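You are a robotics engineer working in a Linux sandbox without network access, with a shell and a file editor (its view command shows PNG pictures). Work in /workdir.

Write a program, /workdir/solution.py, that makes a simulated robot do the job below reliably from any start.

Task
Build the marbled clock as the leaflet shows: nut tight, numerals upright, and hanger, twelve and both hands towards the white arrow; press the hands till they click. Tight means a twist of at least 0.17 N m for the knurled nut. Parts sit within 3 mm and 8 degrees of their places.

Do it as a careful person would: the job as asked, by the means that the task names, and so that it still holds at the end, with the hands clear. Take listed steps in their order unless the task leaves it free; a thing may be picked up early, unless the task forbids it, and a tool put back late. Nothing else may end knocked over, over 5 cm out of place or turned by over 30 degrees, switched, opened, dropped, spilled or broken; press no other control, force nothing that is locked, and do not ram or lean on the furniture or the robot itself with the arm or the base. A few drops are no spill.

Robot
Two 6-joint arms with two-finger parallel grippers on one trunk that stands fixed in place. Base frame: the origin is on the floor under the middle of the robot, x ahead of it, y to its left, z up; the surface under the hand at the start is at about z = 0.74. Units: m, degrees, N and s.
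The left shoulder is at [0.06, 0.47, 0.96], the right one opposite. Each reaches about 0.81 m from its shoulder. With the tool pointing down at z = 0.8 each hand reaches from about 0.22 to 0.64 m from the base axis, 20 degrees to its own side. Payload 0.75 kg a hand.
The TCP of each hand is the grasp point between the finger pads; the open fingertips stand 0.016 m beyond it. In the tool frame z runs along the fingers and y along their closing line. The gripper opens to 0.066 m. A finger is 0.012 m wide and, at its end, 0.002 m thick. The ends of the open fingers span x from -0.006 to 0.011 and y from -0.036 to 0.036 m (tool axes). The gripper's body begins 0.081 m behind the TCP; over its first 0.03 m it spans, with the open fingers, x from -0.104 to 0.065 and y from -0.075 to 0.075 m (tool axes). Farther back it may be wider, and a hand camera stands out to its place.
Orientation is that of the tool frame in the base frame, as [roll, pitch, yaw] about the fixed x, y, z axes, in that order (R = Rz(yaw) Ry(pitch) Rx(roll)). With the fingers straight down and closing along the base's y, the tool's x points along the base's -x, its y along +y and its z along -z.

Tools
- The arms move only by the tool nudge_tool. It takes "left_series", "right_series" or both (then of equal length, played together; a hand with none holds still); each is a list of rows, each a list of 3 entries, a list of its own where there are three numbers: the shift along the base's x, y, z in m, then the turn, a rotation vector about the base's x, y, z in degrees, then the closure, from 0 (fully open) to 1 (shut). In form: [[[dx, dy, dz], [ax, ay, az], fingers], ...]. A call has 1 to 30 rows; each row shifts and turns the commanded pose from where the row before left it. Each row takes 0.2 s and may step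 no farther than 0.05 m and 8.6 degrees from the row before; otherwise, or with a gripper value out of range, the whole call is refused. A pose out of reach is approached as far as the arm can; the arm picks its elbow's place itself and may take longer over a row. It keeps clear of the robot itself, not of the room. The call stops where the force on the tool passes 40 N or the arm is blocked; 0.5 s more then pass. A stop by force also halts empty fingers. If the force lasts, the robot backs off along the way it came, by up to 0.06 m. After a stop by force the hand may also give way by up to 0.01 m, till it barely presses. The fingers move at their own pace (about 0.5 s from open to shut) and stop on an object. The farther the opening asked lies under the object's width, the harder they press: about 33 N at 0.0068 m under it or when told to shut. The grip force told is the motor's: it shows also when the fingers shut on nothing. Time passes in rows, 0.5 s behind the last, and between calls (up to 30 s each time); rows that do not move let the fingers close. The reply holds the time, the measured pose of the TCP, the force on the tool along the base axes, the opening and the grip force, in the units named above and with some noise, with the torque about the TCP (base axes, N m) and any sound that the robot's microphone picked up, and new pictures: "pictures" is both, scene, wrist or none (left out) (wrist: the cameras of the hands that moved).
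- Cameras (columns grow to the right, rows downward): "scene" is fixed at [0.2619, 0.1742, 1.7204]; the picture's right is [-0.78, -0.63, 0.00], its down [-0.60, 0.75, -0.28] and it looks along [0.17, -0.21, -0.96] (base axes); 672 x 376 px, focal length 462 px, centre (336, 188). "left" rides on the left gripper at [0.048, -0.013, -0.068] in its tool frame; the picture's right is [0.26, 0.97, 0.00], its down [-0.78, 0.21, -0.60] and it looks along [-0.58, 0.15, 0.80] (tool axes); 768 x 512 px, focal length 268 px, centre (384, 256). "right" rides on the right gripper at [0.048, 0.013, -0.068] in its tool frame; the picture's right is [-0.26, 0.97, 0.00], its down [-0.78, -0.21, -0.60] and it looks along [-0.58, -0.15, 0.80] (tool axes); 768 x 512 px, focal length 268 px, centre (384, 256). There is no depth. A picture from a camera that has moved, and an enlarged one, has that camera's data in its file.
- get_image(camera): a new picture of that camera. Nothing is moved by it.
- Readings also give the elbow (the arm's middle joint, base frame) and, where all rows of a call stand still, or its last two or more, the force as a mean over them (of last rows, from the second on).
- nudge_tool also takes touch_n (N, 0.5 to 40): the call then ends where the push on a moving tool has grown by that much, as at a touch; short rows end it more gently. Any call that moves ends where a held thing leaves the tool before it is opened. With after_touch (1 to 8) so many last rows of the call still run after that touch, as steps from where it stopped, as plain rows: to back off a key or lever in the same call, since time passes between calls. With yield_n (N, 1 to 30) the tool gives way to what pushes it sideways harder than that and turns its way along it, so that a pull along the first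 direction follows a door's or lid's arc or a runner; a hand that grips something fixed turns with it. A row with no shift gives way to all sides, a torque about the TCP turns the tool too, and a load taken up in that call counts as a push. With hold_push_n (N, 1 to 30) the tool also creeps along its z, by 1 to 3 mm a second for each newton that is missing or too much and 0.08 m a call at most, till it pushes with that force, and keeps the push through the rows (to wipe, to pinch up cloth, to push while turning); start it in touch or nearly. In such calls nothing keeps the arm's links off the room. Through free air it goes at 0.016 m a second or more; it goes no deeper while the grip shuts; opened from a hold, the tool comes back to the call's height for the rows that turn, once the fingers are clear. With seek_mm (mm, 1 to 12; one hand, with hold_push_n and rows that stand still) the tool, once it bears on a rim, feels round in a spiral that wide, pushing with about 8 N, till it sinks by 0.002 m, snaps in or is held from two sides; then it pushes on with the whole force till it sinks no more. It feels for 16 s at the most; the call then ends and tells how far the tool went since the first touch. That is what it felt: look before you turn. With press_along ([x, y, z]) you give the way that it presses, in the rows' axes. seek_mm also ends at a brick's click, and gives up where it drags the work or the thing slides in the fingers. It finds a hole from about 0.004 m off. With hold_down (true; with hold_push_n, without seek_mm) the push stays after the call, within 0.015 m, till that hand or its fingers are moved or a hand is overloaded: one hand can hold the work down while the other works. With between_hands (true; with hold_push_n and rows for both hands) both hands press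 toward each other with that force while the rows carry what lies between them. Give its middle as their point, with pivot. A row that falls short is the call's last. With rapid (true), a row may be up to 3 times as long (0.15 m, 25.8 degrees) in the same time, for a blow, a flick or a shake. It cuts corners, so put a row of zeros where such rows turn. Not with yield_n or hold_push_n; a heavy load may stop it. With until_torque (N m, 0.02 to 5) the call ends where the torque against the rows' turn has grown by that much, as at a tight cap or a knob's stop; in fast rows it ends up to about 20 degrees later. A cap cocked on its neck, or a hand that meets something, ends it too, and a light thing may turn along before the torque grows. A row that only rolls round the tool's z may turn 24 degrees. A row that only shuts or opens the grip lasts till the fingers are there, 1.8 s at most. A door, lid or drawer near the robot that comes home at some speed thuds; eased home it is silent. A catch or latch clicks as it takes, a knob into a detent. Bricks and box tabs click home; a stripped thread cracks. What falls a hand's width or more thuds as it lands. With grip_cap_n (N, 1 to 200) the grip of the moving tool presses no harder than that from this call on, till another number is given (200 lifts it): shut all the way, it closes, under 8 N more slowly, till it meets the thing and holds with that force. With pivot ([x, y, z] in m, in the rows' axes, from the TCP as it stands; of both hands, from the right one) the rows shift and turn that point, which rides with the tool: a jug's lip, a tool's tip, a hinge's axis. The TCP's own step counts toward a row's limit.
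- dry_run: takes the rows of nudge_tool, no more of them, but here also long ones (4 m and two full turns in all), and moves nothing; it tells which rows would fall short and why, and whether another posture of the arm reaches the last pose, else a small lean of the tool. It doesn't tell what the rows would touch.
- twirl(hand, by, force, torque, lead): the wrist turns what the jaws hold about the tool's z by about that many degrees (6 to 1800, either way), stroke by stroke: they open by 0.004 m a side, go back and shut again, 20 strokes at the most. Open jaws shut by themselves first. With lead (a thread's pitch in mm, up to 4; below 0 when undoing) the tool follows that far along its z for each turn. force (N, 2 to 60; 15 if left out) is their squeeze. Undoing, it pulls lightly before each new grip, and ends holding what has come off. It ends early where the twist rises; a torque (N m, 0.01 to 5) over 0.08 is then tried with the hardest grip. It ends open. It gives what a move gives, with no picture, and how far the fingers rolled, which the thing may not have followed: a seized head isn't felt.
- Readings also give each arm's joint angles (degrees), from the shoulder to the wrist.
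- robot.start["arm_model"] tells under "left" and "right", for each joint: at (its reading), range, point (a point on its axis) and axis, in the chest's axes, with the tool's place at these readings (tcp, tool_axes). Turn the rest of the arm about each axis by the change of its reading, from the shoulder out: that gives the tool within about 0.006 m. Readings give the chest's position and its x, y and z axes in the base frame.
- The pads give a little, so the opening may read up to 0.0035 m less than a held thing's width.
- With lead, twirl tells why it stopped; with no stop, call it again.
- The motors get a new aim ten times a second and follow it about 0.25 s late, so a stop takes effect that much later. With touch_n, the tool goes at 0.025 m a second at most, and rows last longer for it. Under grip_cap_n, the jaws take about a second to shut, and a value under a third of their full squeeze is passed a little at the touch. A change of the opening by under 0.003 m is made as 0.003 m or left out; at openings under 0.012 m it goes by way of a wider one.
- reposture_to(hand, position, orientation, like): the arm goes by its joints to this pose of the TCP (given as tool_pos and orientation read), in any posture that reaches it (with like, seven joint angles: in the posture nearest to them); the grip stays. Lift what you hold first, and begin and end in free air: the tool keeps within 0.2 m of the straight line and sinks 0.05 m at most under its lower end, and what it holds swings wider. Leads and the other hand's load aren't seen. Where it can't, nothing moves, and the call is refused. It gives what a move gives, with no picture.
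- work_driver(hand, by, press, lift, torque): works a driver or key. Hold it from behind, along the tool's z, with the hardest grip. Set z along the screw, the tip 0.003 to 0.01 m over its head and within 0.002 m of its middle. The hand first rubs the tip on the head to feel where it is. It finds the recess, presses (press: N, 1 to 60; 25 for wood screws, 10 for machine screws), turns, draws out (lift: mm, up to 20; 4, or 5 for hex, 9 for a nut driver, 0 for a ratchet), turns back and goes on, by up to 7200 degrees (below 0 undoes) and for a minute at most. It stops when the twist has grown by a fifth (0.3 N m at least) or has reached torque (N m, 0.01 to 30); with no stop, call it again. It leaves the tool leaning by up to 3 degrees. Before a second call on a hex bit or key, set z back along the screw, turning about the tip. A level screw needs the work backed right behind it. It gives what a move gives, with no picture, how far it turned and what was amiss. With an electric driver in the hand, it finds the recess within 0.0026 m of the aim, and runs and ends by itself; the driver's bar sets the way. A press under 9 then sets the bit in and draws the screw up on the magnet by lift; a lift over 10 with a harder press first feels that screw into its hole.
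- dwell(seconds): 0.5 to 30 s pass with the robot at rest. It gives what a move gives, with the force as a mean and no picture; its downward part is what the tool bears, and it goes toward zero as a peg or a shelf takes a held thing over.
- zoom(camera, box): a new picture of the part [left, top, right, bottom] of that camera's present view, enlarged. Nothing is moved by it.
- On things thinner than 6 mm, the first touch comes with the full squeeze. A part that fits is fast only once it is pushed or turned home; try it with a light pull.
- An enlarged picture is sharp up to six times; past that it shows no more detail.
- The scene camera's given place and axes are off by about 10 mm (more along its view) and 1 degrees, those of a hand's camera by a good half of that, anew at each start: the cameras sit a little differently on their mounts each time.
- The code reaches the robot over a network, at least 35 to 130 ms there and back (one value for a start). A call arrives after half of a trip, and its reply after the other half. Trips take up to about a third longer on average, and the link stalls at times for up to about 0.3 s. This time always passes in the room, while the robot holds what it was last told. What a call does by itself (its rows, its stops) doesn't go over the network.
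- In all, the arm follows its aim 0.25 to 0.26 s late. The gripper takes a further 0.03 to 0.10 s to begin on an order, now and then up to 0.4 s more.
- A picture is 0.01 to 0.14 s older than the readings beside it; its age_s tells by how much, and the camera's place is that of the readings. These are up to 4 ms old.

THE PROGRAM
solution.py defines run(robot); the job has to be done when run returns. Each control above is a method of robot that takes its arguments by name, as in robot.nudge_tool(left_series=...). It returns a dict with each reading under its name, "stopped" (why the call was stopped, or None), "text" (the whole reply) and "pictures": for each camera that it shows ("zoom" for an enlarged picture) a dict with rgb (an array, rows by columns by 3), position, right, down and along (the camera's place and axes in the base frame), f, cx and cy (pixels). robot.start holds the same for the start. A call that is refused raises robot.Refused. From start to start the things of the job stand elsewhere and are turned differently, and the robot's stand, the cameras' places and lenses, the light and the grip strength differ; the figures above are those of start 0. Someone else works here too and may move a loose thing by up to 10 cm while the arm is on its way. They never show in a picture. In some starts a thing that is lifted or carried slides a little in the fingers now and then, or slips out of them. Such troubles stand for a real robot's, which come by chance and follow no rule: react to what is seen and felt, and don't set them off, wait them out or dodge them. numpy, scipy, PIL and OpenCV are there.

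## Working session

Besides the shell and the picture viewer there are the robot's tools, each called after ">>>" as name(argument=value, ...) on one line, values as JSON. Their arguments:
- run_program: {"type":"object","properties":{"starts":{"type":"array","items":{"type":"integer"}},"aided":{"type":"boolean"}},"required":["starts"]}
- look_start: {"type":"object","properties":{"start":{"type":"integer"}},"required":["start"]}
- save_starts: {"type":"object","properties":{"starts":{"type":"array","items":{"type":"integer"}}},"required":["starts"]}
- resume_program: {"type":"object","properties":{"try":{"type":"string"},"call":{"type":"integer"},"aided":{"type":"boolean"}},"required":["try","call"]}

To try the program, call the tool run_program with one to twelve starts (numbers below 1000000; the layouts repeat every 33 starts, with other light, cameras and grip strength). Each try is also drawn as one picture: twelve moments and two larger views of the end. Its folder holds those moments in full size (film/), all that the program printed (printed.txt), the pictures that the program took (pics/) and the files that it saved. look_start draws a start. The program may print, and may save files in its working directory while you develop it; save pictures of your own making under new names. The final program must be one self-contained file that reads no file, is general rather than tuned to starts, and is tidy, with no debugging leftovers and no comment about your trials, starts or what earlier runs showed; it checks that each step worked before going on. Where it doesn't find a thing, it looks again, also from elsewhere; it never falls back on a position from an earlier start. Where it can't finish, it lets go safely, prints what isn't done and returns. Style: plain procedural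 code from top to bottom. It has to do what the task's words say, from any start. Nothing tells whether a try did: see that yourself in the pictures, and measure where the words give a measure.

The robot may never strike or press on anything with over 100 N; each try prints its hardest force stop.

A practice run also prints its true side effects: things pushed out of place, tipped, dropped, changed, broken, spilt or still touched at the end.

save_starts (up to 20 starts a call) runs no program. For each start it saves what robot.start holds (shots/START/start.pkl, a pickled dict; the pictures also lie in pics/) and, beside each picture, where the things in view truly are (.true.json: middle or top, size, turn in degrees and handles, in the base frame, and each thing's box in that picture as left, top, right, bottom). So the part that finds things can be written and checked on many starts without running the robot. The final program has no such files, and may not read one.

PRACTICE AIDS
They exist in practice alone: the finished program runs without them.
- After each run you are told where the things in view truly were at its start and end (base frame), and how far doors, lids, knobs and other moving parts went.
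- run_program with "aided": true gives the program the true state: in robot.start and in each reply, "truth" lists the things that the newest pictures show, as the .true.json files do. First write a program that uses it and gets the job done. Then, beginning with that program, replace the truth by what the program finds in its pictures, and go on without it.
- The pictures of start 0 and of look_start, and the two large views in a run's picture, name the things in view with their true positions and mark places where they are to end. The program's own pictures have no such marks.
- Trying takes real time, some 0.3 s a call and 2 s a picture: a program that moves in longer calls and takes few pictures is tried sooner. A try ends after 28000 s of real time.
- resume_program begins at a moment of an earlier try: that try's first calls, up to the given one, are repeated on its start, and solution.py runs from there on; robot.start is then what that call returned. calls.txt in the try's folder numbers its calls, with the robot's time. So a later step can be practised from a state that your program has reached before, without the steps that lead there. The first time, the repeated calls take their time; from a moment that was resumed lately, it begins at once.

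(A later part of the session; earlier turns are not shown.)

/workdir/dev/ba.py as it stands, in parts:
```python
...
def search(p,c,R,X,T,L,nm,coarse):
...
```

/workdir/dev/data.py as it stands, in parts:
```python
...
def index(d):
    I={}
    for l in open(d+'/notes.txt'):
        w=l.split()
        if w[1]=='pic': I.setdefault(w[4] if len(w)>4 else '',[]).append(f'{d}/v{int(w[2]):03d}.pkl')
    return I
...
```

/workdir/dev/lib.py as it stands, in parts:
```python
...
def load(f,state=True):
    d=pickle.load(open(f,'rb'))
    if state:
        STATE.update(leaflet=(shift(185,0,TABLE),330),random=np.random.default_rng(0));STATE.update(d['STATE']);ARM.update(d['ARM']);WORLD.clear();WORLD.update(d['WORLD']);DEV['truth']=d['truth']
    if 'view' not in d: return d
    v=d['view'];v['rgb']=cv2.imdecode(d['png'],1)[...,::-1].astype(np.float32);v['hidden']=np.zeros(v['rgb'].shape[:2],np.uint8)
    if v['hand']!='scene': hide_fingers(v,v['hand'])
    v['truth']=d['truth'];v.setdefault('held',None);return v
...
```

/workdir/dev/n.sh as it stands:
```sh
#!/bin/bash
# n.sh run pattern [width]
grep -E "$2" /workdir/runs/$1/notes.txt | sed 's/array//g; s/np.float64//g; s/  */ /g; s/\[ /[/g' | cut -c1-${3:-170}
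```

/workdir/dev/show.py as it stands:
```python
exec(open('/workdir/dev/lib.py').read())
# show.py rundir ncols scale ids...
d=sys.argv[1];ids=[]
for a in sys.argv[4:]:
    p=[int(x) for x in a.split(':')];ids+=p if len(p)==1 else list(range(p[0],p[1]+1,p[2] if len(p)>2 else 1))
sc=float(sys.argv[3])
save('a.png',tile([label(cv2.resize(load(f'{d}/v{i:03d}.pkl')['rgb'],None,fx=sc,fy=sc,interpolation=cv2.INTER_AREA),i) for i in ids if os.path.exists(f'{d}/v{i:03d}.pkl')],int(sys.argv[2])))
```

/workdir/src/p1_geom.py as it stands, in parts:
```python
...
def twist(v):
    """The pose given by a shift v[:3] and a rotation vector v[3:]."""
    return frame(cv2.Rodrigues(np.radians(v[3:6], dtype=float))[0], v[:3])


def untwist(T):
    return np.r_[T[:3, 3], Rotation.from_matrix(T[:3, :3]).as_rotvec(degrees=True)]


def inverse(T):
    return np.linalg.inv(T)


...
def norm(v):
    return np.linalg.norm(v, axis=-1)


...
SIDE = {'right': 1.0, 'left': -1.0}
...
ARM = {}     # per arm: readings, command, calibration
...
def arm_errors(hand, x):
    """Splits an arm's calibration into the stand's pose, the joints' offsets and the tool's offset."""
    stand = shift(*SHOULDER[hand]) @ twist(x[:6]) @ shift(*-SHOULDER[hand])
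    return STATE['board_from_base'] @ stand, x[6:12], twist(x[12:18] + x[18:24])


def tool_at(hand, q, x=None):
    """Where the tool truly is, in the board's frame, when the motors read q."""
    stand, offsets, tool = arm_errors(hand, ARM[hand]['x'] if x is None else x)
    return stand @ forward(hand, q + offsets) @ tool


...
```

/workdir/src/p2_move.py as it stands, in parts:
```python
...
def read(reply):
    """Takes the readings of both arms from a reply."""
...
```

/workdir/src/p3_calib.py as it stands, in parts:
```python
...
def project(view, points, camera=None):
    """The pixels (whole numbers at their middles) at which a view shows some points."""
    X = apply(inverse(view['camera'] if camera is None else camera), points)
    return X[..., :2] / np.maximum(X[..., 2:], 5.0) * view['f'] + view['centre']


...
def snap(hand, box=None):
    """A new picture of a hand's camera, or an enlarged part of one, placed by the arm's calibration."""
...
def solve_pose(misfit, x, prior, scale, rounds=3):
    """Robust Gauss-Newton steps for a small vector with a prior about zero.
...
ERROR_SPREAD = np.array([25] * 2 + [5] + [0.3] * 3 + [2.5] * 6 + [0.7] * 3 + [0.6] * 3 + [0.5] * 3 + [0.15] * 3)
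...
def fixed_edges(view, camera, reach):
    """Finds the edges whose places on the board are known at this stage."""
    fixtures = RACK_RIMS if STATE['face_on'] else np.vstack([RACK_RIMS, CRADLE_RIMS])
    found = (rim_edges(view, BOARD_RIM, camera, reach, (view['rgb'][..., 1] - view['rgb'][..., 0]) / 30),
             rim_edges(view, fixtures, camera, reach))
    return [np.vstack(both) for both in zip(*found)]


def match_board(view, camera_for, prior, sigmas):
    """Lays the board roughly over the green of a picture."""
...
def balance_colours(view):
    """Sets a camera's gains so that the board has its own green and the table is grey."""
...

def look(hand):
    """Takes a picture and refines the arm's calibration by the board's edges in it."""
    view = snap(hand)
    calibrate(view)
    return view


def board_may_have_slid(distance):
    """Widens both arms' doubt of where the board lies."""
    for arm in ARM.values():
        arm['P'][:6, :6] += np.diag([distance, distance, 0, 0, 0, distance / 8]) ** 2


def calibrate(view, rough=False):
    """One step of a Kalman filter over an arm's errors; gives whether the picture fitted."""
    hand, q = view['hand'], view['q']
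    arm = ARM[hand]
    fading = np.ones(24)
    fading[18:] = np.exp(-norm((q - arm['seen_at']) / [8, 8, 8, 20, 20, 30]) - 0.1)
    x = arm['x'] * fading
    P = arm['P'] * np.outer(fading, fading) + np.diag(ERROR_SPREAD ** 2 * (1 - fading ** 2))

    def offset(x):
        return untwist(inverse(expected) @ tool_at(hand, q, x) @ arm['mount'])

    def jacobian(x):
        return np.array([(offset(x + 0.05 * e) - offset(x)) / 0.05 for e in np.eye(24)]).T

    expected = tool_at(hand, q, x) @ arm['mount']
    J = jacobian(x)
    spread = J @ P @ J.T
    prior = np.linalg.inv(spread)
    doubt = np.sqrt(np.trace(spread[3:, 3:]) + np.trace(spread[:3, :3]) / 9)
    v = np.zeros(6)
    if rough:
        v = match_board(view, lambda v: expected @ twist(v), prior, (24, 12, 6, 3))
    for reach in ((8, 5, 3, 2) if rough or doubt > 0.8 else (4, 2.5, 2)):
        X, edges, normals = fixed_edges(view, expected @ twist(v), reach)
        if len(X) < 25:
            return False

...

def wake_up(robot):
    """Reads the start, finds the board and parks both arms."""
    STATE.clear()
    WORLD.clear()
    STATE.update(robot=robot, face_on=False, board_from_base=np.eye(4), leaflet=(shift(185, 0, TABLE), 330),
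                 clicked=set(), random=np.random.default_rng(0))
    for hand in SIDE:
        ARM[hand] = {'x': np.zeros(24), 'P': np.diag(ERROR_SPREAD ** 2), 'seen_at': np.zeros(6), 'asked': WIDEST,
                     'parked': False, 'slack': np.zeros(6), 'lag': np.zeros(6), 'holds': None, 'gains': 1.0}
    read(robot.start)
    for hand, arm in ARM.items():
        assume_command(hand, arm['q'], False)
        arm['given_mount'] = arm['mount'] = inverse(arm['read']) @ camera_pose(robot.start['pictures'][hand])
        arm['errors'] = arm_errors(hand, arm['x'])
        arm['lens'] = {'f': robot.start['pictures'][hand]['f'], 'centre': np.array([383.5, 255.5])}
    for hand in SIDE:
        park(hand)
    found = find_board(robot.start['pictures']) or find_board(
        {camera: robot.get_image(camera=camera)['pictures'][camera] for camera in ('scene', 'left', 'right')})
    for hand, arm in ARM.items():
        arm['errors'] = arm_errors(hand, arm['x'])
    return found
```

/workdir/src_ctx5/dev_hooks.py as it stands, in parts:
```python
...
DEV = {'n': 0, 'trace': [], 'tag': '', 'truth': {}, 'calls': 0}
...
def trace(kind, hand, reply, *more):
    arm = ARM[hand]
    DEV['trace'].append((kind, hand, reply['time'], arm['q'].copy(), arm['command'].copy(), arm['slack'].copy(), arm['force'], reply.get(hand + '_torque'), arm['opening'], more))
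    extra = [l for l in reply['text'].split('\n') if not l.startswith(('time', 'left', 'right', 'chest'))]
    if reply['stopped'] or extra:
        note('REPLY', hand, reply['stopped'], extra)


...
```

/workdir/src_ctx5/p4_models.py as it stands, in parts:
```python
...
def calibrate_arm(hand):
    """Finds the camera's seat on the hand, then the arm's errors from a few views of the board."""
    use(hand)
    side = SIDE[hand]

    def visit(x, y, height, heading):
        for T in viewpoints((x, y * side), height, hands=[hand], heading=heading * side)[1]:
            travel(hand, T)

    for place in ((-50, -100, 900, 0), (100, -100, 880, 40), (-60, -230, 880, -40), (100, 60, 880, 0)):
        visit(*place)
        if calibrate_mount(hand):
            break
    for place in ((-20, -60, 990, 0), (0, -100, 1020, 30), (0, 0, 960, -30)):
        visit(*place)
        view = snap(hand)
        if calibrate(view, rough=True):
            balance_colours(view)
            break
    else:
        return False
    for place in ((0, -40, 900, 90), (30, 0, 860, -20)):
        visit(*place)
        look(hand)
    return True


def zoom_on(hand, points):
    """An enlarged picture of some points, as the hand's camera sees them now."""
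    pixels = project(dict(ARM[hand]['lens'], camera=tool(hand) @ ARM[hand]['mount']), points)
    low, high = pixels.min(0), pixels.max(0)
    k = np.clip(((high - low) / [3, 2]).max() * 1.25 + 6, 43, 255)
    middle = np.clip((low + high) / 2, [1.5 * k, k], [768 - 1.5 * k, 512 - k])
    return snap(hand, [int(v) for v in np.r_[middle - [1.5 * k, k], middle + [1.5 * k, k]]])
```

```bash
cd /workdir && P='lower|STEP|REPLY|BEHIND|REFUSED|press|check |held |again |picked|targets|plan|search|point|cover'; dev/n.sh 031_start10 "$P" 200 | grep -v ' pic ' | sed -n '/plan hanger/,$p' | head -48
```

```text
 198.0 plan hanger right total 0.06 rest 0.03 lean 24.95 G [-0.82 0. 12.63] [-0. -1. 0.]
 202.5 again hanger [0.07 -0.02 -0.2 -0.44 0.12 -0.36] 0.97 0.97
 209.8 picked hanger miss [0.47 -0.52 -1.13] opening 24.8 q [44.74 41.99 86.91 -30.33 35.08 -111.96]
 212.8 held hanger [0.47 0.12 0.03 -0.52 0.07 -0.32] outline 0.75 share 0.96 match 1.0 opening 24.8
 212.8 targets hanger direct 0.04 staged 6.1 True
 216.6 held hanger [0.01 -0.01 0.03 -0.42 -0.57 -0.03] outline 0.71 share 0.96 match 1.0 opening 24.8
 222.4 lower 0 wanted 31.5 height 30.48 off [0.28 -1.59] F [-3.7 -9.1 2.6]
 224.0 lower 0 wanted 23.48 height 24.71 off [1.19 -0.04] F [-1. -2.4 2.5]
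 225.2 lower 0 wanted 17.71 height 19.44 off [1.26 0.04] F [-1.5 -3.4 3.8]
 226.4 lower 0 wanted 12.44 height 13.76 off [1.49 0.22] F [-1. -2.9 3.2]
 227.6 lower 0 wanted 6.76 height 7.97 off [1.33 0.5 ] F [-1.3 -3.2 3.6]
 228.8 lower 0 wanted 0.97 height 2.83 off [0.57 0.5 ] F [-0.2 -1.5 3.1]
 229.9 lower 0 wanted -3 height 2.07 off [1.33 0.49] F [-4.7 -7.7 9.1]
 230.8 held hanger [0.03 -0.01 0.62 -0.09 1.07 0.03] outline 0.73 share 0.92 match 1.0 opening 24.8
 230.8 point 0.12 [0.55 0.61 773.09] 0.83
 240.7 check hanger [0.66 0.47 1.48 -2.87 1.86 0.28] share 0.77 match 1.0 offsets [0. 0.]
 240.7 STEP hanger True ('movement', ([0., 0., 780.]), 0.0, 0) ('hanger', ([1., 0., 770.]), 0.0, 0) ('face', ([0., 205., 786.]), 25.0, 0) ('hanger', ([1., 0., 770.]), 0.0, 0)
 240.7 plan washer right total 66.06 rest 66.03 lean 24.98 G [-5.99 5.03 12.63] [-0.64 -0.77 0. ]
 247.7 again washer [-0.18 -0.25 0.39 0.22 0. -0.22] 1.0 1.0
 254.6 picked washer miss [0.41 -0.68 -0.11] opening 27.3 q [41.97 45.3 80.01 -30.85 54.52 -75.29]
 257.6 held washer [0.09 0.29 -1.71 0.67 2.42 2.43] outline 0.97 share 0.65 match 1.0 opening 26.9
 257.6 targets washer direct 0.08 staged 66.08 True
 261.4 held washer [0.09 0.09 0.19 -0.11 1.23 2.2 ] outline 1.0 share 0.64 match 1.0 opening 26.9
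 268.7 lower 0 wanted 29.5 height 31.05 off [-0.51 0.26] F [0.6 2.5 2.6]
 269.9 lower 0 wanted 24.05 height 23.94 off [-0.93 0. ] F [-1.3 -2.1 3.3]
 271.3 lower 0 wanted 16.94 height 20.94 off [-0.59 0.32] F [-3.1 -3.4 6.9]
 274.8 lower 1 wanted 13.94 height 16.73 off [0.77 1.03] F [2.2 2. 3.9]
 277.8 lower 2 wanted 9.73 height 12.18 off [0.05 -0.45] F [0.3 1.6 4. ]
 279.0 lower 2 wanted 5.18 height 7.49 off [0.28 -0.38] F [-0.1 1.6 3.8]
 280.3 lower 2 wanted 0.49 height 3.11 off [0.33 -0.67] F [0.6 2.5 4.2]
 289.6 check washer [-0.27 -0.23 0.55 -0.12 0.61 -1.26] share 0.79 match 1.0 offsets [0. 0.]
 289.6 STEP washer True ('movement', ([-1., -1., 780.]), 0.0, 0) ('hanger', ([-1., 0., 770.]), 0.0, 0) ('face', ([0., 205., 786.]), 25.0, 0) ('washer', ([0., 0., 772.]), -141.0, 0)
 308.0 cover hour [0. 0.74 0.35 0. ]
 308.0 cover nine [0.2 1. 0. 0.49]
 308.0 cover nut [0. 1. 0.3 0. ]
 308.0 cover three [0.59 1. 0. 0. ]
 308.0 cover twelve [0.57 0. 0. 0.17]
 308.0 cover six [0. 1. 0.21 0. ]
 308.0 cover minute [0.97 0.98 0. 0.16]
 308.0 plan three left total 8.46 rest 6.17 lean 25.0 G [-2.67 7.35 11.83] [-0.94 -0.34 0. ]
 315.2 again three [0.81 0.72 -0.03 -0.02 -0.03 -0.29] 0.0 0.03
 320.3 search three [48.52 -6.91 773.3 ] tilt 23.44 outline 0.7 share 0.42 gap -3.52 0.41 0.72
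 330.6 search three [79.17 -69.84 763.85] tilt 17.45 outline 0.39 share 0.31 gap 3.46 0.33 0.45
 362.6 search three [48.84 -5.82 772.45] tilt 17.55 outline 0.75 share 0.46 gap -3.68 0.43 0.79
 362.6 plan three left total 9.15 rest 6.08 lean 31.61 G [0. 6.23 12.54] [-1. 0. 0.]
 369.1 again three [-2.51 -0.89 0.41 -0.07 0.82 -1.01] 1.0 0.48
 378.2 picked three miss [-0.43 1.59 -0.99] opening 19.7 q [58.39 52.04 68.88 -39.3 40.82 -119.53]
 381.3 held three [0.14 3.7 -1.64 10.22 0.6 0.87] outline 1.0 share 0.84 match 0.96 opening 19.7
```

```bash
cd /workdir && P='lower|STEP|REPLY|BEHIND|REFUSED|press|check |held |again |picked|targets|plan|search|point| face '; dev/n.sh 031_start10 'search three|pic.*_three' 150 | head -22;  dev/n.sh 031_start10 "$P" 150 | grep -v ' pic ' | sed -n '/^ 381.3/,$p' | head -40
```

```text
 162.8 pic 35 right inspect_three
 162.8 pic 36 right inspect_three
 165.3 pic 37 right inspect_three
 165.3 pic 38 right inspect_three
 165.3 search three [57.74 6.13 763.5 ] tilt 0.0 outline 1.0 share 0.58 gap -1.01 0.56 1.08
 315.2 pic 78 left pick_three
 315.2 pic 79 left pick_three
 318.0 pic 80 left inspect_three
 318.0 pic 81 left inspect_three
 320.3 pic 82 left inspect_three
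 320.3 pic 83 left inspect_three
 320.3 search three [48.52 -6.91 773.3 ] tilt 23.44 outline 0.7 share 0.42 gap -3.52 0.41 0.72
 328.4 pic 86 left inspect_three
 328.4 pic 87 left inspect_three
 330.6 pic 88 left inspect_three
 330.6 pic 89 left inspect_three
 330.6 search three [79.17 -69.84 763.85] tilt 17.45 outline 0.39 share 0.31 gap 3.46 0.33 0.45
 360.3 pic 94 left inspect_three
 360.3 pic 95 left inspect_three
 362.6 pic 96 left inspect_three
 362.6 pic 97 left inspect_three
 362.6 search three [48.84 -5.82 772.45] tilt 17.55 outline 0.75 share 0.46 gap -3.68 0.43 0.79
 381.3 held three [0.14 3.7 -1.64 10.22 0.6 0.87] outline 1.0 share 0.84 match 0.96 opening 19.7
 381.3 targets three direct 0.39 staged 6.1 True
 396.1 held three [0.1 0.05 -0.64 1.58 -0.03 -1.03] outline 0.98 share 0.74 match 0.96 opening 19.7
 408.7 search three [-121.12 110.65 763.5 ] tilt 0.02 outline 0.56 share 0.44 gap -2.35 0.39 0.7
 419.7 search three [-118.76 109.79 763.5 ] tilt 0.02 outline 0.57 share 0.37 gap -2.44 0.35 0.64
 456.6 search three [-111.13 103.49 770.39] tilt 0.02 outline 0.57 share 0.44 gap 6.89 0.42 0.58
 464.1 search three [80.78 -67.93 763.72] tilt 22.55 outline 0.43 share 0.28 gap 0.37 0.29 0.5
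 469.3 search three [228.44 87.28 808.03] tilt 89.99 outline 0.22 share 0.35 gap -12.46 0.27 -0.16
 475.2 search three [251.44 0.68 736.32] tilt 90.0 outline 0.37 share 0.38 gap -157.69 0.4 -4.33
 561.5 search three [-110.35 101.22 772.46] tilt 0.02 outline 0.53 share 0.41 gap 8.96 0.4 0.47
 568.0 search three [-112.75 101.1 772.53] tilt 0.02 outline 0.55 share 0.44 gap 9.03 0.42 0.52
 574.9 search three [217.37 42.3 799.28] tilt 112.79 outline 0.2 share 0.38 gap -7.83 0.39 0.02
 581.2 search three [79.28 -62.73 762.5 ] tilt 90.0 outline 0.36 share 0.28 gap 2.42 0.24 0.46
 672.9 search three [-112.15 104.54 767.96] tilt 0.01 outline 0.66 share 0.44 gap 4.46 0.44 0.7
 678.9 search three [-113.23 105.02 769.71] tilt 0.01 outline 0.69 share 0.52 gap 6.21 0.52 0.75
 685.9 search three [-129.1 -82.86 769.79] tilt 62.35 outline 0.8 share 0.46 gap 6.41 0.44 0.73
 692.4 search three [79.97 -63.77 762.7 ] tilt 46.41 outline 0.48 share 0.26 gap 2.61 0.25 0.49
 692.4 STEP face False ('movement', ([-1., 4., 784.]), 0.0, 10) ('hanger', ([-0.86, 3.05, 774. ]), 8.0, 10) ('face', ([0., 205., 786.]), 25.0, 0) ('fa
```

```bash
cd /workdir && dev/n.sh 031_start10 ' pic ' | awk '$1>360 && $1<420' | tr '\n' ';'; python3 dev/show.py runs/031_start10 4 0.45 36 70 78 79 81 83 99 100 103 104 106 108
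```

```text
 360.3 pic 94 left inspect_three; 360.3 pic 95 left inspect_three; 362.6 pic 96 left inspect_three; 362.6 pic 97 left inspect_three; 369.1 pic 98 left pick_three; 369.1 pic 99 left pick_three; 381.3 pic 100 left held_three; 396.1 pic 101 left held_three; 396.1 pic 102 left held_three; 406.0 pic 103 left inspect_three; 406.0 pic 104 left inspect_three; 408.7 pic 105 left inspect_three; 408.7 pic 106 left inspect_three; 411.8 pic 107 left survey; 414.2 pic 108 left survey; 416.9 pic 109 left inspect_three; 416.9 pic 110 left inspect_three; 419.7 pic 111 left inspect_three; 419.7 pic 112 left inspect_three;
```

View /workdir/pics/a.png

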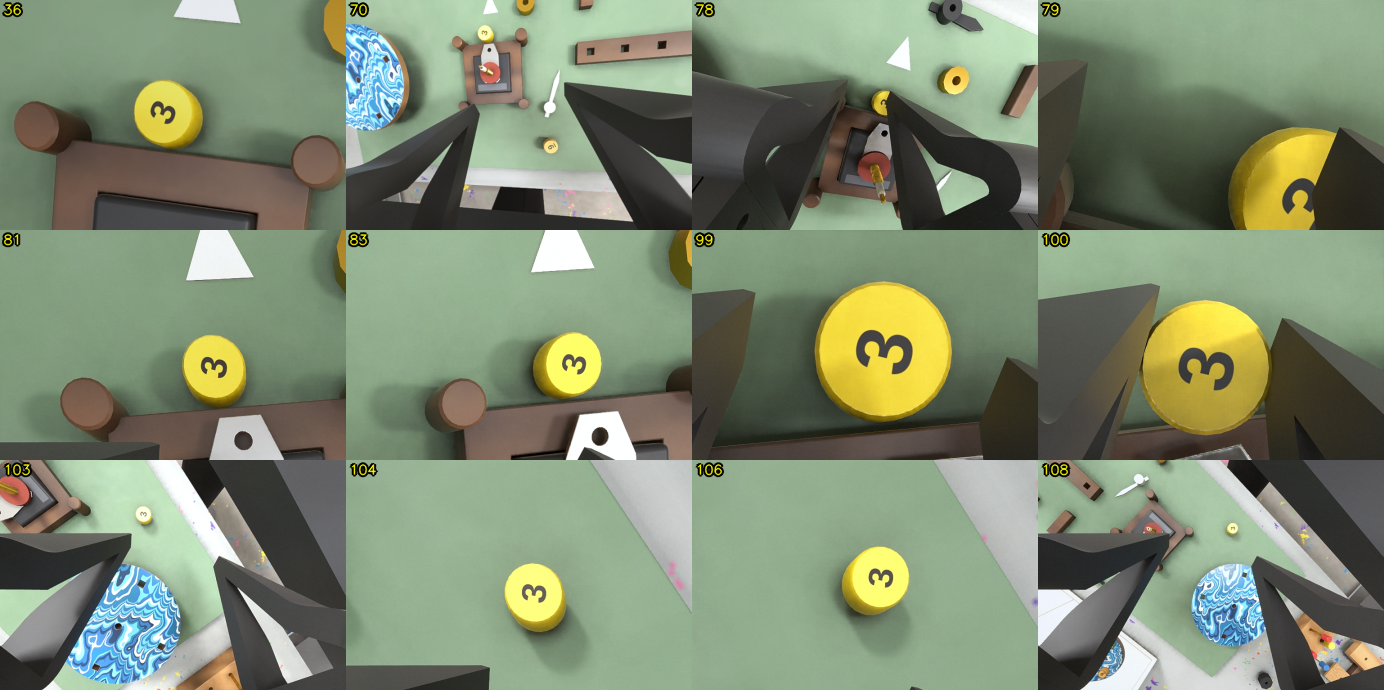

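```bash
cd /workdir && dev/n.sh 031_start10 'calib left|mount|board|arm |pic .* left boot' 120 | head -32; python3 dev/show.py runs/031_start10 4 0.45 1:8
```

```text
 11.4 board 1750.51 1.0 [370. 10. 752.]
 22.1 pic 1 left boot
 22.1 mount left [-0.7 4.17 3.99 0.29 -0.01 0.1 ] 0.99 0.07
 24.6 pic 2 left boot
 24.6 calib left 104 0.48 [-13.57 44.45 10.18 -0.25 0.95 -7.28] 10.11
 27.5 pic 3 left boot
 27.5 calib left 243 0.93 [-6.79 34.79 3.68 -3.1 3.52 -2.36] 4.61
 43.0 pic 4 left boot
 43.0 calib left 53 0.72 [4.47 -0.66 0.61 -0.81 -0.23 -0.38] 1.68
 55.6 pic 5 left boot
 55.6 calib left 64 0.72 [-1.18 1.51 0.68 -0. -0.01 -0.03] 1.32
 55.6 arm left True
 71.5 mount right [-0.51 -1.56 6.71 0.06 0.14 -0.38] 1.0 0.07
 99.4 arm right True
 114.7 calib left 72 0.85 [1.29 0.39 0.25 0.29 -0.32 -0.13] 4.18
 117.7 calib left 100 0.37 [0.37 0.61 -0.35 -0.24 -0.06 0.19] 3.99
 120.5 calib left 30 0.27 [-0.26 0.02 0.16 -0.2 -0.17 0.04] 1.85
 305.0 calib left 91 0.59 [2.43 0.19 1.46 -0.03 -0.53 0.22] 16.94
 308.0 calib left 109 0.48 [0.6 1.18 -0.78 -0.06 0.03 0.16] 3.22
 320.3 calib left 51 0.33 [-0.21 -0.63 -0.13 0.15 -0.16 -0.13] 2.64
 323.4 calib left 37 0.32 [0.54 -0.44 0.05 0. -0.06 0.01] 0.43
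 325.4 calib left 51 0.37 [-0.05 -0.15 0.1 -0.01 -0.04 -0.15] 0.83
 328.4 calib left 27 0.48 [0.73 1.32 0.11 -0.11 0.15 0.24] 3.14
 330.6 calib left 48 0.5 [-1.66 0.6 -0.02 -0.08 -0.02 -0.04] 3.08
 354.0 calib left 102 0.52 [1.34 -0.86 1.05 -0. -0.52 -0.08] 12.01
 356.9 calib left 103 0.39 [0.67 0.24 0.6 -0.16 0.25 -0.03] 3.23
 362.6 calib left 54 0.48 [-0.16 -0.34 -0.08 0.19 -0.24 -0.12] 4.87
 414.2 calib left 26 0.23 [0.03 -0. 0.1 -0.09 -0.1 -0.07] 0.37
 448.7 calib left 97 0.6 [0.47 -0.37 0.69 0.05 -0.16 -0.03] 5.6
 451.7 calib left 109 0.39 [0.93 0.58 0.63 -0.05 0.21 0.07] 2.94
 454.2 calib left 36 0.36 [-0.36 -0.47 -0.01 0.12 0.04 -0.3 ] 3.92
 456.6 calib left 78 0.5 [-0.13 -1.32 1.07 -0.02 0.17 -0.16] 6.11
```

View /workdir/pics/a.png

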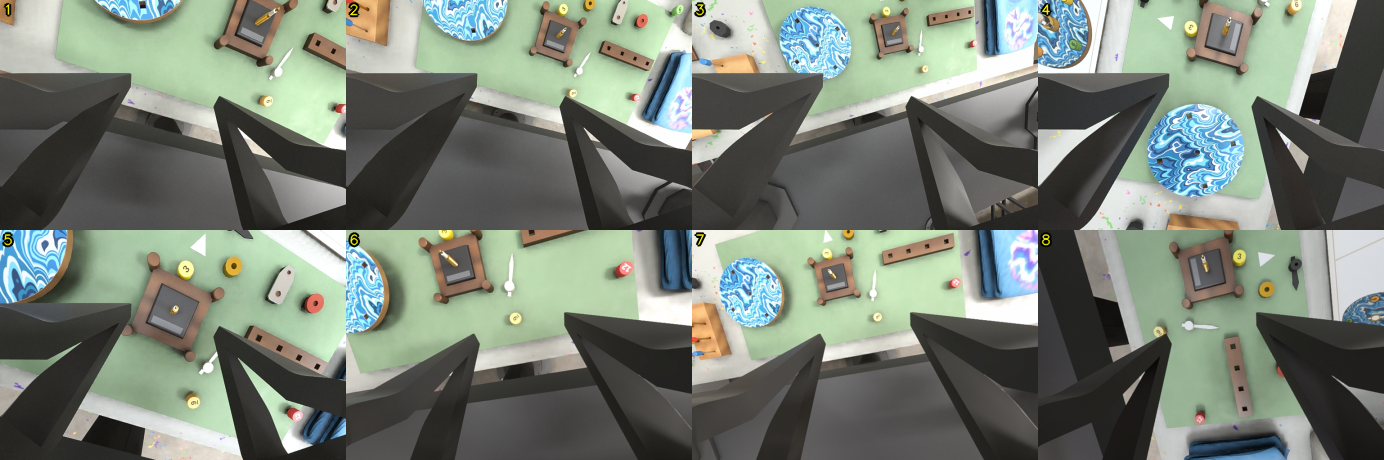

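```bash
cd /workdir && cat > /tmp/t.py <<'EOF'
import re,glob,numpy as np
for f in sorted(glob.glob('runs/031_*/notes.txt')):
    L=open(f).read().split('\n')
    for hand in('left','right'):
        R=[]
        for l in L:
            m=re.search(r'calib %s (\d+) ([\d.]+) \[.*\] ([\d.]+)'%hand,l)
            if m:R.append([float(x) for x in m.groups()])
        R=np.array(R)
        print(f[9:16],hand,len(R),'boot',[(int(a),b) for a,b,c in R[:4]],'share pct',np.percentile(R[3:,1],[0,5,25,50]).round(2),'chi',np.percentile(R[3:,2],[50,95,100]).round(1))
EOF
python3 /tmp/t.py | sed 's/np.float64//g'
```

```text
start0/ left 22 boot [(249, (0.92)), (159, (0.84)), (257, (0.86)), (253, (0.91))] share pct [0.66 0.74 0.88 0.92] chi [1.8 4.6 4.6]
start0/ right 104 boot [(249, (0.92)), (252, (0.86)), (190, (0.78)), (252, (0.94))] share pct [0.66 0.79 0.9  0.97] chi [1.1 3.7 9.5]
start10 left 37 boot [(104, (0.48)), (243, (0.93)), (53, (0.72)), (64, (0.72))] share pct [0.19 0.26 0.36 0.39] chi [ 2.4 10.1 16.9]
start10 right 51 boot [(220, (0.9)), (246, (0.85)), (197, (0.82)), (198, (0.93))] share pct [0.67 0.72 0.87 0.91] chi [0.8 1.7 3.2]
start14 left 32 boot [(260, (0.89)), (151, (0.8)), (204, (0.85)), (284, (0.89))] share pct [0.65 0.72 0.85 0.95] chi [0.3 1.3 1.5]
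start14 right 56 boot [(221, (0.9)), (246, (0.84)), (163, (0.79)), (196, (0.91))] share pct [0.61 0.8  0.91 0.96] chi [0.4 1.2 2. ]
start21 left 28 boot [(253, (0.92)), (145, (0.81)), (186, (0.83)), (261, (0.89))] share pct [0.83 0.83 0.87 0.9 ] chi [ 4.2 11.3 13.5]
start21 right 40 boot [(279, (0.95)), (55, (0.4)), (152, (0.85)), (201, (0.9))] share pct [0.84 0.89 0.95 0.99] chi [ 2.5  7.  10.1]
start24 left 26 boot [(247, (0.89)), (158, (0.73)), (239, (0.82)), (264, (0.88))] share pct [0.71 0.73 0.86 0.88] chi [0.5 1.3 1.7]
start24 right 35 boot [(219, (0.94)), (240, (0.88)), (196, (0.78)), (194, (0.94))] share pct [0.74 0.75 0.86 0.93] chi [0.4 1.6 2.7]
start27 left 106 boot [(260, (0.92)), (156, (0.81)), (199, (0.85)), (275, (0.91))] share pct [0.35 0.73 0.9  0.98] chi [0.4 1.4 2.9]
start27 right 56 boot [(272, (0.94)), (262, (0.82)), (154, (0.84)), (215, (0.94))] share pct [0.72 0.8  0.9  0.96] chi [0.5 1.2 2.3]
start4/ left 57 boot [(252, (0.93)), (151, (0.76)), (197, (0.83)), (248, (0.93))] share pct [0.66 0.74 0.88 0.97] chi [0.4 1.5 2.2]
start4/ right 56 boot [(229, (0.92)), (242, (0.86)), (219, (0.91)), (217, (0.95))] share pct [0.74 0.84 0.95 0.98] chi [0.4 1.3 2.9]
start8/ left 28 boot [(272, (0.88)), (153, (0.8)), (191, (0.78)), (240, (0.87))] share pct [0.8  0.81 0.85 0.88] chi [0.8 2.7 3.6]
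start8/ right 41 boot [(223, (0.92)), (252, (0.84)), (140, (0.79)), (190, (0.9))] share pct [0.83 0.88 0.97 0.99] chi [0.4 1.5 2. ]
```

```bash
cd /workdir && python3 - <<'EOF'
s=open('src/p3_calib.py').read()
a=s.index('def look(hand)');b=s.index('def wake_up')
s=s[:a]+'''def look(hand):
    """Takes a picture and refines the arm's calibration by the board's edges in it."""
    view = snap(hand)
    calibrate(view)
    return view


def board_may_have_slid(distance):
    """Widens both arms' doubt of where the board lies."""
    for arm in ARM.values():
        arm['P'][:6, :6] += np.diag([distance, distance, 0, 0, 0, distance / 8]) ** 2


def place_camera(view, expected, prior, v, reaches):
    """Shifts a camera till the board's edges lie over those in its view.

    Gives how many edges then agree, their share, the shift and the information about it.
    """
    for reach in reaches:
        X, edges, normals = fixed_edges(view, expected @ twist(v), reach)
        if len(X) < 25:
            return 0, 0.0, v, None

        def misfit(v):
            return ((project(view, X, expected @ twist(v)) - edges) * normals).sum(1)

        v, information = solve_pose(misfit, v, prior, reach / 5)
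    good = abs(misfit(v)) < 0.6
    return good.sum(), good.mean(), v, information


def calibrate(view, lost=False):
    """One step of a Kalman filter over an arm's errors; gives whether the picture fitted.

    Where it doesn't, the filter may have lost its way, and is tried again with its first doubts.
    """
    hand, q = view['hand'], view['q']
    arm = ARM[hand]
    fading = np.ones(24)
    fading[18:] = np.exp(-norm((q - arm['seen_at']) / [8, 8, 8, 20, 20, 30]) - 0.1)
    x = arm['x'] * fading
    P = arm['P'] * np.outer(fading, fading) + np.diag(ERROR_SPREAD ** 2 * (1 - fading ** 2 + 0.5 * lost))

    def offset(x):
        return untwist(inverse(expected) @ tool_at(hand, q, x) @ arm['mount'])

    def jacobian(x):
        return np.array([(offset(x + 0.05 * e) - offset(x)) / 0.05 for e in np.eye(24)]).T

    expected = tool_at(hand, q, x) @ arm['mount']
    J = jacobian(x)
    spread = J @ P @ J.T
    prior = np.linalg.inv(spread)
    doubt = np.sqrt(np.trace(spread[3:, 3:]) + np.trace(spread[:3, :3]) / 9)
    starts = [np.zeros(6)] + [match_board(view, lambda v: expected @ twist(v), prior, sigmas)
                              for sigmas in ((24, 12, 6, 3), (8, 4)) if doubt > 1.2]
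    count, share, v, information = max((place_camera(view, expected, prior, v, (8, 5, 3, 2) if doubt > 0.8 else (4, 2.5, 2))
                                        for v in starts), key=lambda fit: fit[0])
    note('calib', hand, count, share, v, v @ prior @ v, doubt, lost)  #DEV
    if share < 0.6 or doubt > 1.5 and (count < 100 or share < 0.7):
        return not lost and calibrate(view, lost=True)
    measured = v + np.linalg.solve(information + 1e-6 * prior, prior @ v)
    noise = np.linalg.inv(information / 2 + 1e-6 * prior) + np.diag([0.1] * 3 + [0.04] * 3) ** 2
    new = x
    for _ in range(3):
        J = jacobian(new)
        gain = P @ J.T @ np.linalg.inv(J @ P @ J.T + noise)
        new = x + gain @ (measured - offset(new) - J @ (x - new))
    arm['x'], arm['P'], arm['seen_at'] = new, P - gain @ J @ P, q
    arm['errors'] = arm_errors(hand, new)
    view['camera'] = tool_at(hand, q) @ arm['mount']
    return True


'''+s[b:]
open('src/p3_calib.py','w').write(s)
s=open('src/p4_models.py').read()
a=s.index("    for place in ((-20, -60, 990, 0)");b=s.index('def zoom_on')
s=s[:a]+'''    fitted = 0
    for place in 2 * ((-20, -60, 990, 0), (0, -80, 980, 45), (0, -40, 900, 90), (30, 0, 860, -20), (0, 0, 960, -30)):
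        visit(*place)
        view = snap(hand)
        fitted += calibrate(view)
        if fitted and ARM[hand]['gains'] is None:
            balance_colours(view)
        if fitted == 4:
            return True
    return False


'''+s[b:]
s=s.replace('''        fitted += calibrate(view)
        if fitted and ARM[hand]['gains'] is None:
            balance_colours(view)
''','''        if calibrate(view):
            fitted += 1
            if fitted == 1:
                balance_colours(view)
''')
open('src/p4_models.py','w').write(s)
EOF
cat > dev/t_calib.py <<'EOF'
exec(open('/workdir/dev/lib.py').read())
LOG=[]
def note(*a):
    if a[0]=='calib': LOG.append(a)
for run in sys.argv[1:]:
  for hand in SIDE:
    arm=None;out=[]
    for f in sorted(glob.glob(f'runs/{run}/v*.pkl')):
        d=pickle.load(open(f,'rb'))['view']
        if d['hand']!=hand or d['f']>400: continue
        v=load(f)
        if arm is None:
            arm=dict(ARM[hand]);continue
        for k in ('x','P','seen_at','errors'): ARM[hand][k]=arm[k]
        LOG.clear();t=time.time();ok=calibrate(v);arm=dict(ARM[hand])
        out.append('%s%d:%d/%.2f%s'%('' if ok else 'X',v['n'],LOG[-1][2],LOG[-1][3],'L'*(len(LOG)-1))+('(%.1f)'%LOG[0][6] if len(out)<5 else ''))
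        if len(out)>=14: break
    print(run[4:],hand,*out)
EOF
time python3 dev/t_calib.py 031_start10 031_start21 031_start24 031_start4
```

```text
start10 right 7:198/0.90(17.4) 8:212/0.86(3.9) 9:160/0.81(0.8) 10:185/0.93(0.7) 11:205/0.89(0.6) 15:160/0.92 17:143/0.91 19:132/1.00 21:128/0.99 23:137/1.00 25:135/0.97 27:186/0.95 29:188/0.99 31:99/0.98
start10 left X2:39/0.55L(17.2) 3:227/0.93(16.8) 4:107/0.72(3.8) 5:173/0.84(1.1) 12:155/0.92(0.6) 13:260/0.96 14:117/0.88 76:148/0.90 77:244/0.98 78:32/0.78 80:184/0.83 82:190/0.87 84:239/0.87 85:269/0.91
start21 right 6:266/0.95(18.8) 7:209/0.89(3.7) 8:128/0.84(0.7) 9:180/0.90(0.7) 10:191/0.95(0.6) 60:113/0.91 63:97/0.99 65:176/0.95 67:175/0.93 69:96/1.00 72:59/1.00 74:91/0.96 76:40/1.00 78:35/0.92
start21 left 2:233/0.92(16.7) 3:118/0.80(4.2) 4:153/0.82(0.8) 11:232/0.89(0.6) 12:206/0.90(0.6) 13:190/0.95 14:134/0.93 16:162/0.87 18:98/0.99 20:133/0.90 22:30/0.88 24:123/0.90 26:32/0.91 28:85/0.83
start24 right 6:206/0.94(18.0) 7:212/0.88(3.5) 8:151/0.77(0.8) 9:182/0.94(0.7) 10:205/0.93(0.6) 14:152/0.93 16:117/0.88 18:139/0.99 20:134/0.99 22:189/0.94 24:165/0.96 26:120/0.99 28:114/0.85 30:183/0.94
start24 left 2:221/0.89(18.2) 3:116/0.73(3.5) 4:194/0.81(0.7) 11:228/0.86(0.6) 12:281/0.94(0.7) 13:133/0.93 73:128/0.76 76:112/0.78 78:114/0.74 80:105/0.69 84:216/0.87 85:273/0.93 86:71/0.90 87:142/0.92
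start4 right 6:211/0.92(18.4) 7:209/0.86(3.3) 8:198/0.90(0.7) 9:208/0.96(0.7) 10:193/0.90(0.6) 30:113/0.98 32:130/1.00 34:151/0.99 36:103/0.77 38:184/0.92 40:170/0.89 42:146/0.86 44:66/0.93 46:169/0.98
start4 left 2:236/0.93(16.5) 3:117/0.77(4.5) 4:162/0.82(0.8) 11:229/0.92(0.6) 12:295/0.97(0.6) 13:101/0.87 14:152/0.98 16:176/0.89 18:148/0.95 20:119/0.90 22:203/0.85 24:168/0.88 26:89/0.93 28:104/0.88
real	0m13.336s
user	0m11.009s
sys	0m0.304s
```

```bash
cd /workdir && P='lower|STEP|REPLY|BEHIND|REFUSED|press|check |held |again |picked|targets|plan|search|point| face |try'; dev/n.sh 031_start24 "$P" 150 | grep -v ' pic ' | sed -n '/STEP washer/,$p' | head -40; dev/n.sh 031_start24 ' pic ' | awk '$1>300 && $1<400' | tr '\n' ';'
```

```text
 345.1 STEP washer True ('movement', ([0., 0., 780.]), 0.0, 0) ('hanger', ([0., 0., 770.]), 0.0, 0) ('face', ([0., 205., 786.]), 25.0, 0) ('washer', (
 379.8 plan face left total 0.53 rest 0.25 lean 35.7 G [-7.95 73.1 10.47] [-0. -1. 0.]
 387.8 face [0.42 205.08 789.86 -0.39 -0.04 25. ] 60 23 130
 393.7 picked face miss [0.53 -0.93 1.46] opening 0.0 q [39.49 28.7 112.54 -54.98 36.56 -66.41]
 400.4 face [-4.12 201.81 789.33 -0.01 -0.8 16.5 ] 83 21 156
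 400.4 face [-4.1 201.85 789.38 -0.05 -0.74 16.38] 84 19 155
 400.4 plan face left total 0.53 rest 0.25 lean 35.73 G [-7.95 73.1 10.47] [-0. -1. 0.]
 404.0 face [-3.76 201.72 789.87 -0.42 -0.06 16.6 ] 61 25 126
 408.7 picked face miss [-1.01 -0.11 -0.34] opening 0.0 q [37.36 27.19 115.3 -61.27 30.12 -69.08]
 415.5 face [-12.16 198.12 789.56 0.36 -0.81 2.57] 89 25 161
 415.5 face [-12.15 198.09 789.56 0.4 -0.8 2.58] 89 26 162
 415.5 plan face left total 1.01 rest 0.25 lean 35.81 G [-7.95 73.1 10.47] [-0. -1. 0.]
 419.0 face [-11.98 198.29 790.02 -0.4 0.02 2.58] 64 26 130
 425.4 picked face miss [-0.02 -1.71 0.72] opening 0.0 q [33.18 25.47 118.76 -69.76 19.45 -75.12]
 432.2 face [-23.67 201.68 789.92 0.8 -0.45 -12.94] 87 17 144
 432.2 face [-23.69 201.69 789.91 0.64 -0.52 -13.01] 86 19 145
 432.2 plan face left total 2.05 rest 0.25 lean 34.3 G [-73.1 7.95 10.47] [-1. 0. 0.]
 444.3 face [-23.25 202.18 790.22 -0.1 -0.19 -13.3 ] 37 17 72
 450.5 picked face miss [-0.77 -1.29 1.41] opening 0.0 q [18.28 29.19 111.49 53.53 46.28 58.78]
 457.3 face [-23.01 202.75 789.74 -1.03 0.5 -10.34] 86 27 149
 457.3 face [-23.02 202.76 789.74 -1.04 0.49 -10.34] 87 28 149
 457.3 plan face left total 2.58 rest 2.03 lean 26.08 G [-73.1 5.4 11.63] [-1. 0. 0.]
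 460.9 face [-23.07 202.66 790.23 -0.46 0.12 -10.24] 31 15 69
 465.8 picked face miss [-0.38 -0.19 0.81] opening 12.8 q [23.6 26.55 110.99 40.88 40.94 76.51]
 468.8 face [-25.66 204.08 818.58 0.99 1.05 -10.03] 14 0 31
 468.8 targets face direct 0.03 staged inf False
 479.6 face [-24.02 201.53 789.41 -0.99 0.38 -10.34] 92 29 155
 479.6 face [-24.02 201.53 789.41 -1. 0.37 -10.34] 91 29 156
 479.6 plan face left total 2.59 rest 2.03 lean 26.03 G [-73.1 5.4 11.63] [-1. 0. 0.]
 482.9 face [-23.72 201.77 790.08 -0.65 -0.14 -10.16] 25 13 62
 488.3 picked face miss [0.47 -1.45 2.48] opening 12.6 q [23.63 26.66 111.5 41.84 40.42 76. ]
 491.3 face [-27.54 202.12 816.71 1.38 0.64 -9.96] 14 0 30
 491.3 targets face direct 0.03 staged inf False
 502.0 face [-24.66 201.77 789.53 -1.17 0.48 -7.95] 90 28 152
 502.0 face [-24.67 201.77 789.51 -1.15 0.47 -7.96] 90 29 152
 502.0 plan face left total 2.2 rest 2.03 lean 26.18 G [-73.1 5.4 11.63] [-1. 0. 0.]
 505.4 face [-24.48 201.84 790.03 -0.5 0.05 -7.86] 30 14 63
 510.9 picked face miss [1.05 -1.03 1.98] opening 12.6 q [24.45 26.21 111.97 41.76 39.24 78.83]
 513.9 face [-27.43 202.58 818.36 1.41 0.17 -7.76] 15 0 32
 513.9 targets face direct 0.03 staged inf False
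 309.9 pic 75 left held_washer; 321.5 pic 76 left over_washer; 321.5 pic 77 left held_washer; 342.7 pic 78 left check_washer; 342.7 pic 79 left check_washer; 345.1 pic 80 left check_washer; 345.1 pic 81 left check_washer; 354.5 pic 82 right moved; 357.3 pic 83 right moved; 377.0 pic 84 left moved; 379.8 pic 85 left moved; 387.8 pic 86 left pick_face;
```

```bash
cd /workdir && dev/n.sh 031_start24 ' pic ' | awk '$1>380 && $1<480' | tr '\n' ';'; dev/n.sh 031_start24 'calib left' | awk '$1>380 && $1<480'; grep -h 'picked face' runs/031_*/notes.txt runs/027*/notes.txt | cut -c1-140 | sed 's/  */ /g' | awk '!s[$1]++' | tail -22 | grep -v '^ [45][0-9][0-9]\.. picked face.*opening 0.0' ; python3 dev/show.py runs/031_start24 3 0.6 86 88 90 94 95 96
```

```text
 387.8 pic 86 left pick_face; 400.4 pic 87 left pick_face; 404.0 pic 88 left pick_face; 415.5 pic 89 left pick_face; 419.0 pic 90 left pick_face; 432.2 pic 91 left pick_face; 444.3 pic 92 left pick_face; 457.3 pic 93 left pick_face; 460.9 pic 94 left pick_face; 468.8 pic 95 left held_face; 469.9 pic 96 left held_face; 479.6 pic 97 left held_face; 387.8 calib left 79 0.87 [-0.46 0.47 -0.27 -0.03 -0.06 0.05] 1.05
 400.4 calib left 154 0.93 [-0.13 -0.04 0.04 0.03 -0.01 0.02] 0.15
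 404.0 calib left 86 0.87 [-0.07 0.18 -0.17 0. -0.01 -0. ] 0.17
 415.5 calib left 209 0.94 [0.06 0.11 0.13 0.08 -0.03 -0.01] 0.31
 419.0 calib left 97 0.86 [-0.22 0.37 0.05 0.03 -0.01 0.02] 0.46
 432.2 calib left 217 0.88 [-0.02 0.41 0.09 0.05 -0.04 0.06] 0.7
 457.3 calib left 59 0.97 [-0.03 -0.06 0.16 0.04 -0. 0.02] 0.17
 479.6 calib left 61 0.95 [-0.09 0.09 -0.04 -0.05 -0.07 -0.02] 0.52
 570.3 picked face miss [-0.3 0.69 0.6 ] opening 12.9 q [ 50.69 29.43 109.94 -54.77 44.47 -64.99]
 397.3 picked face miss [-0.3 0.25 0.27] opening 12.8 q [ 38.99 20.28 128.61 -67.6 32.3 -57.02]
 393.7 picked face miss [ 0.53 -0.93 1.46] opening 0.0 q [ 39.49 28.7 112.54 -54.98 36.56 -66.41]
 465.8 picked face miss [-0.38 -0.19 0.81] opening 12.8 q [ 23.6 26.55 110.99 40.88 40.94 76.51]
 488.3 picked face miss [ 0.47 -1.45 2.48] opening 12.6 q [ 23.63 26.66 111.5 41.84 40.42 76. ]
 510.9 picked face miss [ 1.05 -1.03 1.98] opening 12.6 q [ 24.45 26.21 111.97 41.76 39.24 78.83]
 600.9 picked face miss [0.8 1.53 1.15] opening 0.0 q [ 40.44 35.28 99.36 -51.76 39.12 -80.84]
 617.9 picked face miss [-0.41 -2.11 1.55] opening 0.0 q [ 31.84 21.52 127.17 -66.6 32.01 -59.33]
 634.4 picked face miss [1.65 0.48 0.58] opening 0.0 q [ 28.57 19.7 130.72 -79.65 24.52 -59.57]
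 651.0 picked face miss [1.88 2.6 0.79] opening 0.0 q [ 42.49 32.1 105.41 -55.57 34.46 -80.32]
 668.0 picked face miss [ 0.99 -0.05 0.78] opening 12.7 q [ 33.42 22.17 135.51 -101.99 33.86 -32.6 ]
 513.7 picked face miss [-0.24 1.06 0.08] opening 12.9 q [ 46.69 28.05 112.98 -53.01 41.54 -64.13]
 318.5 picked face miss [-0.04 -0.46 1.27] opening 12.8 q [ 45.85 24.65 120.26 -60.55 37.57 -59.21]
 358.7 picked face miss [-1.27 -1.2 0.51] opening 12.7 q [ 40.69 21.47 127.11 -70.63 33.16 -56.37]
```

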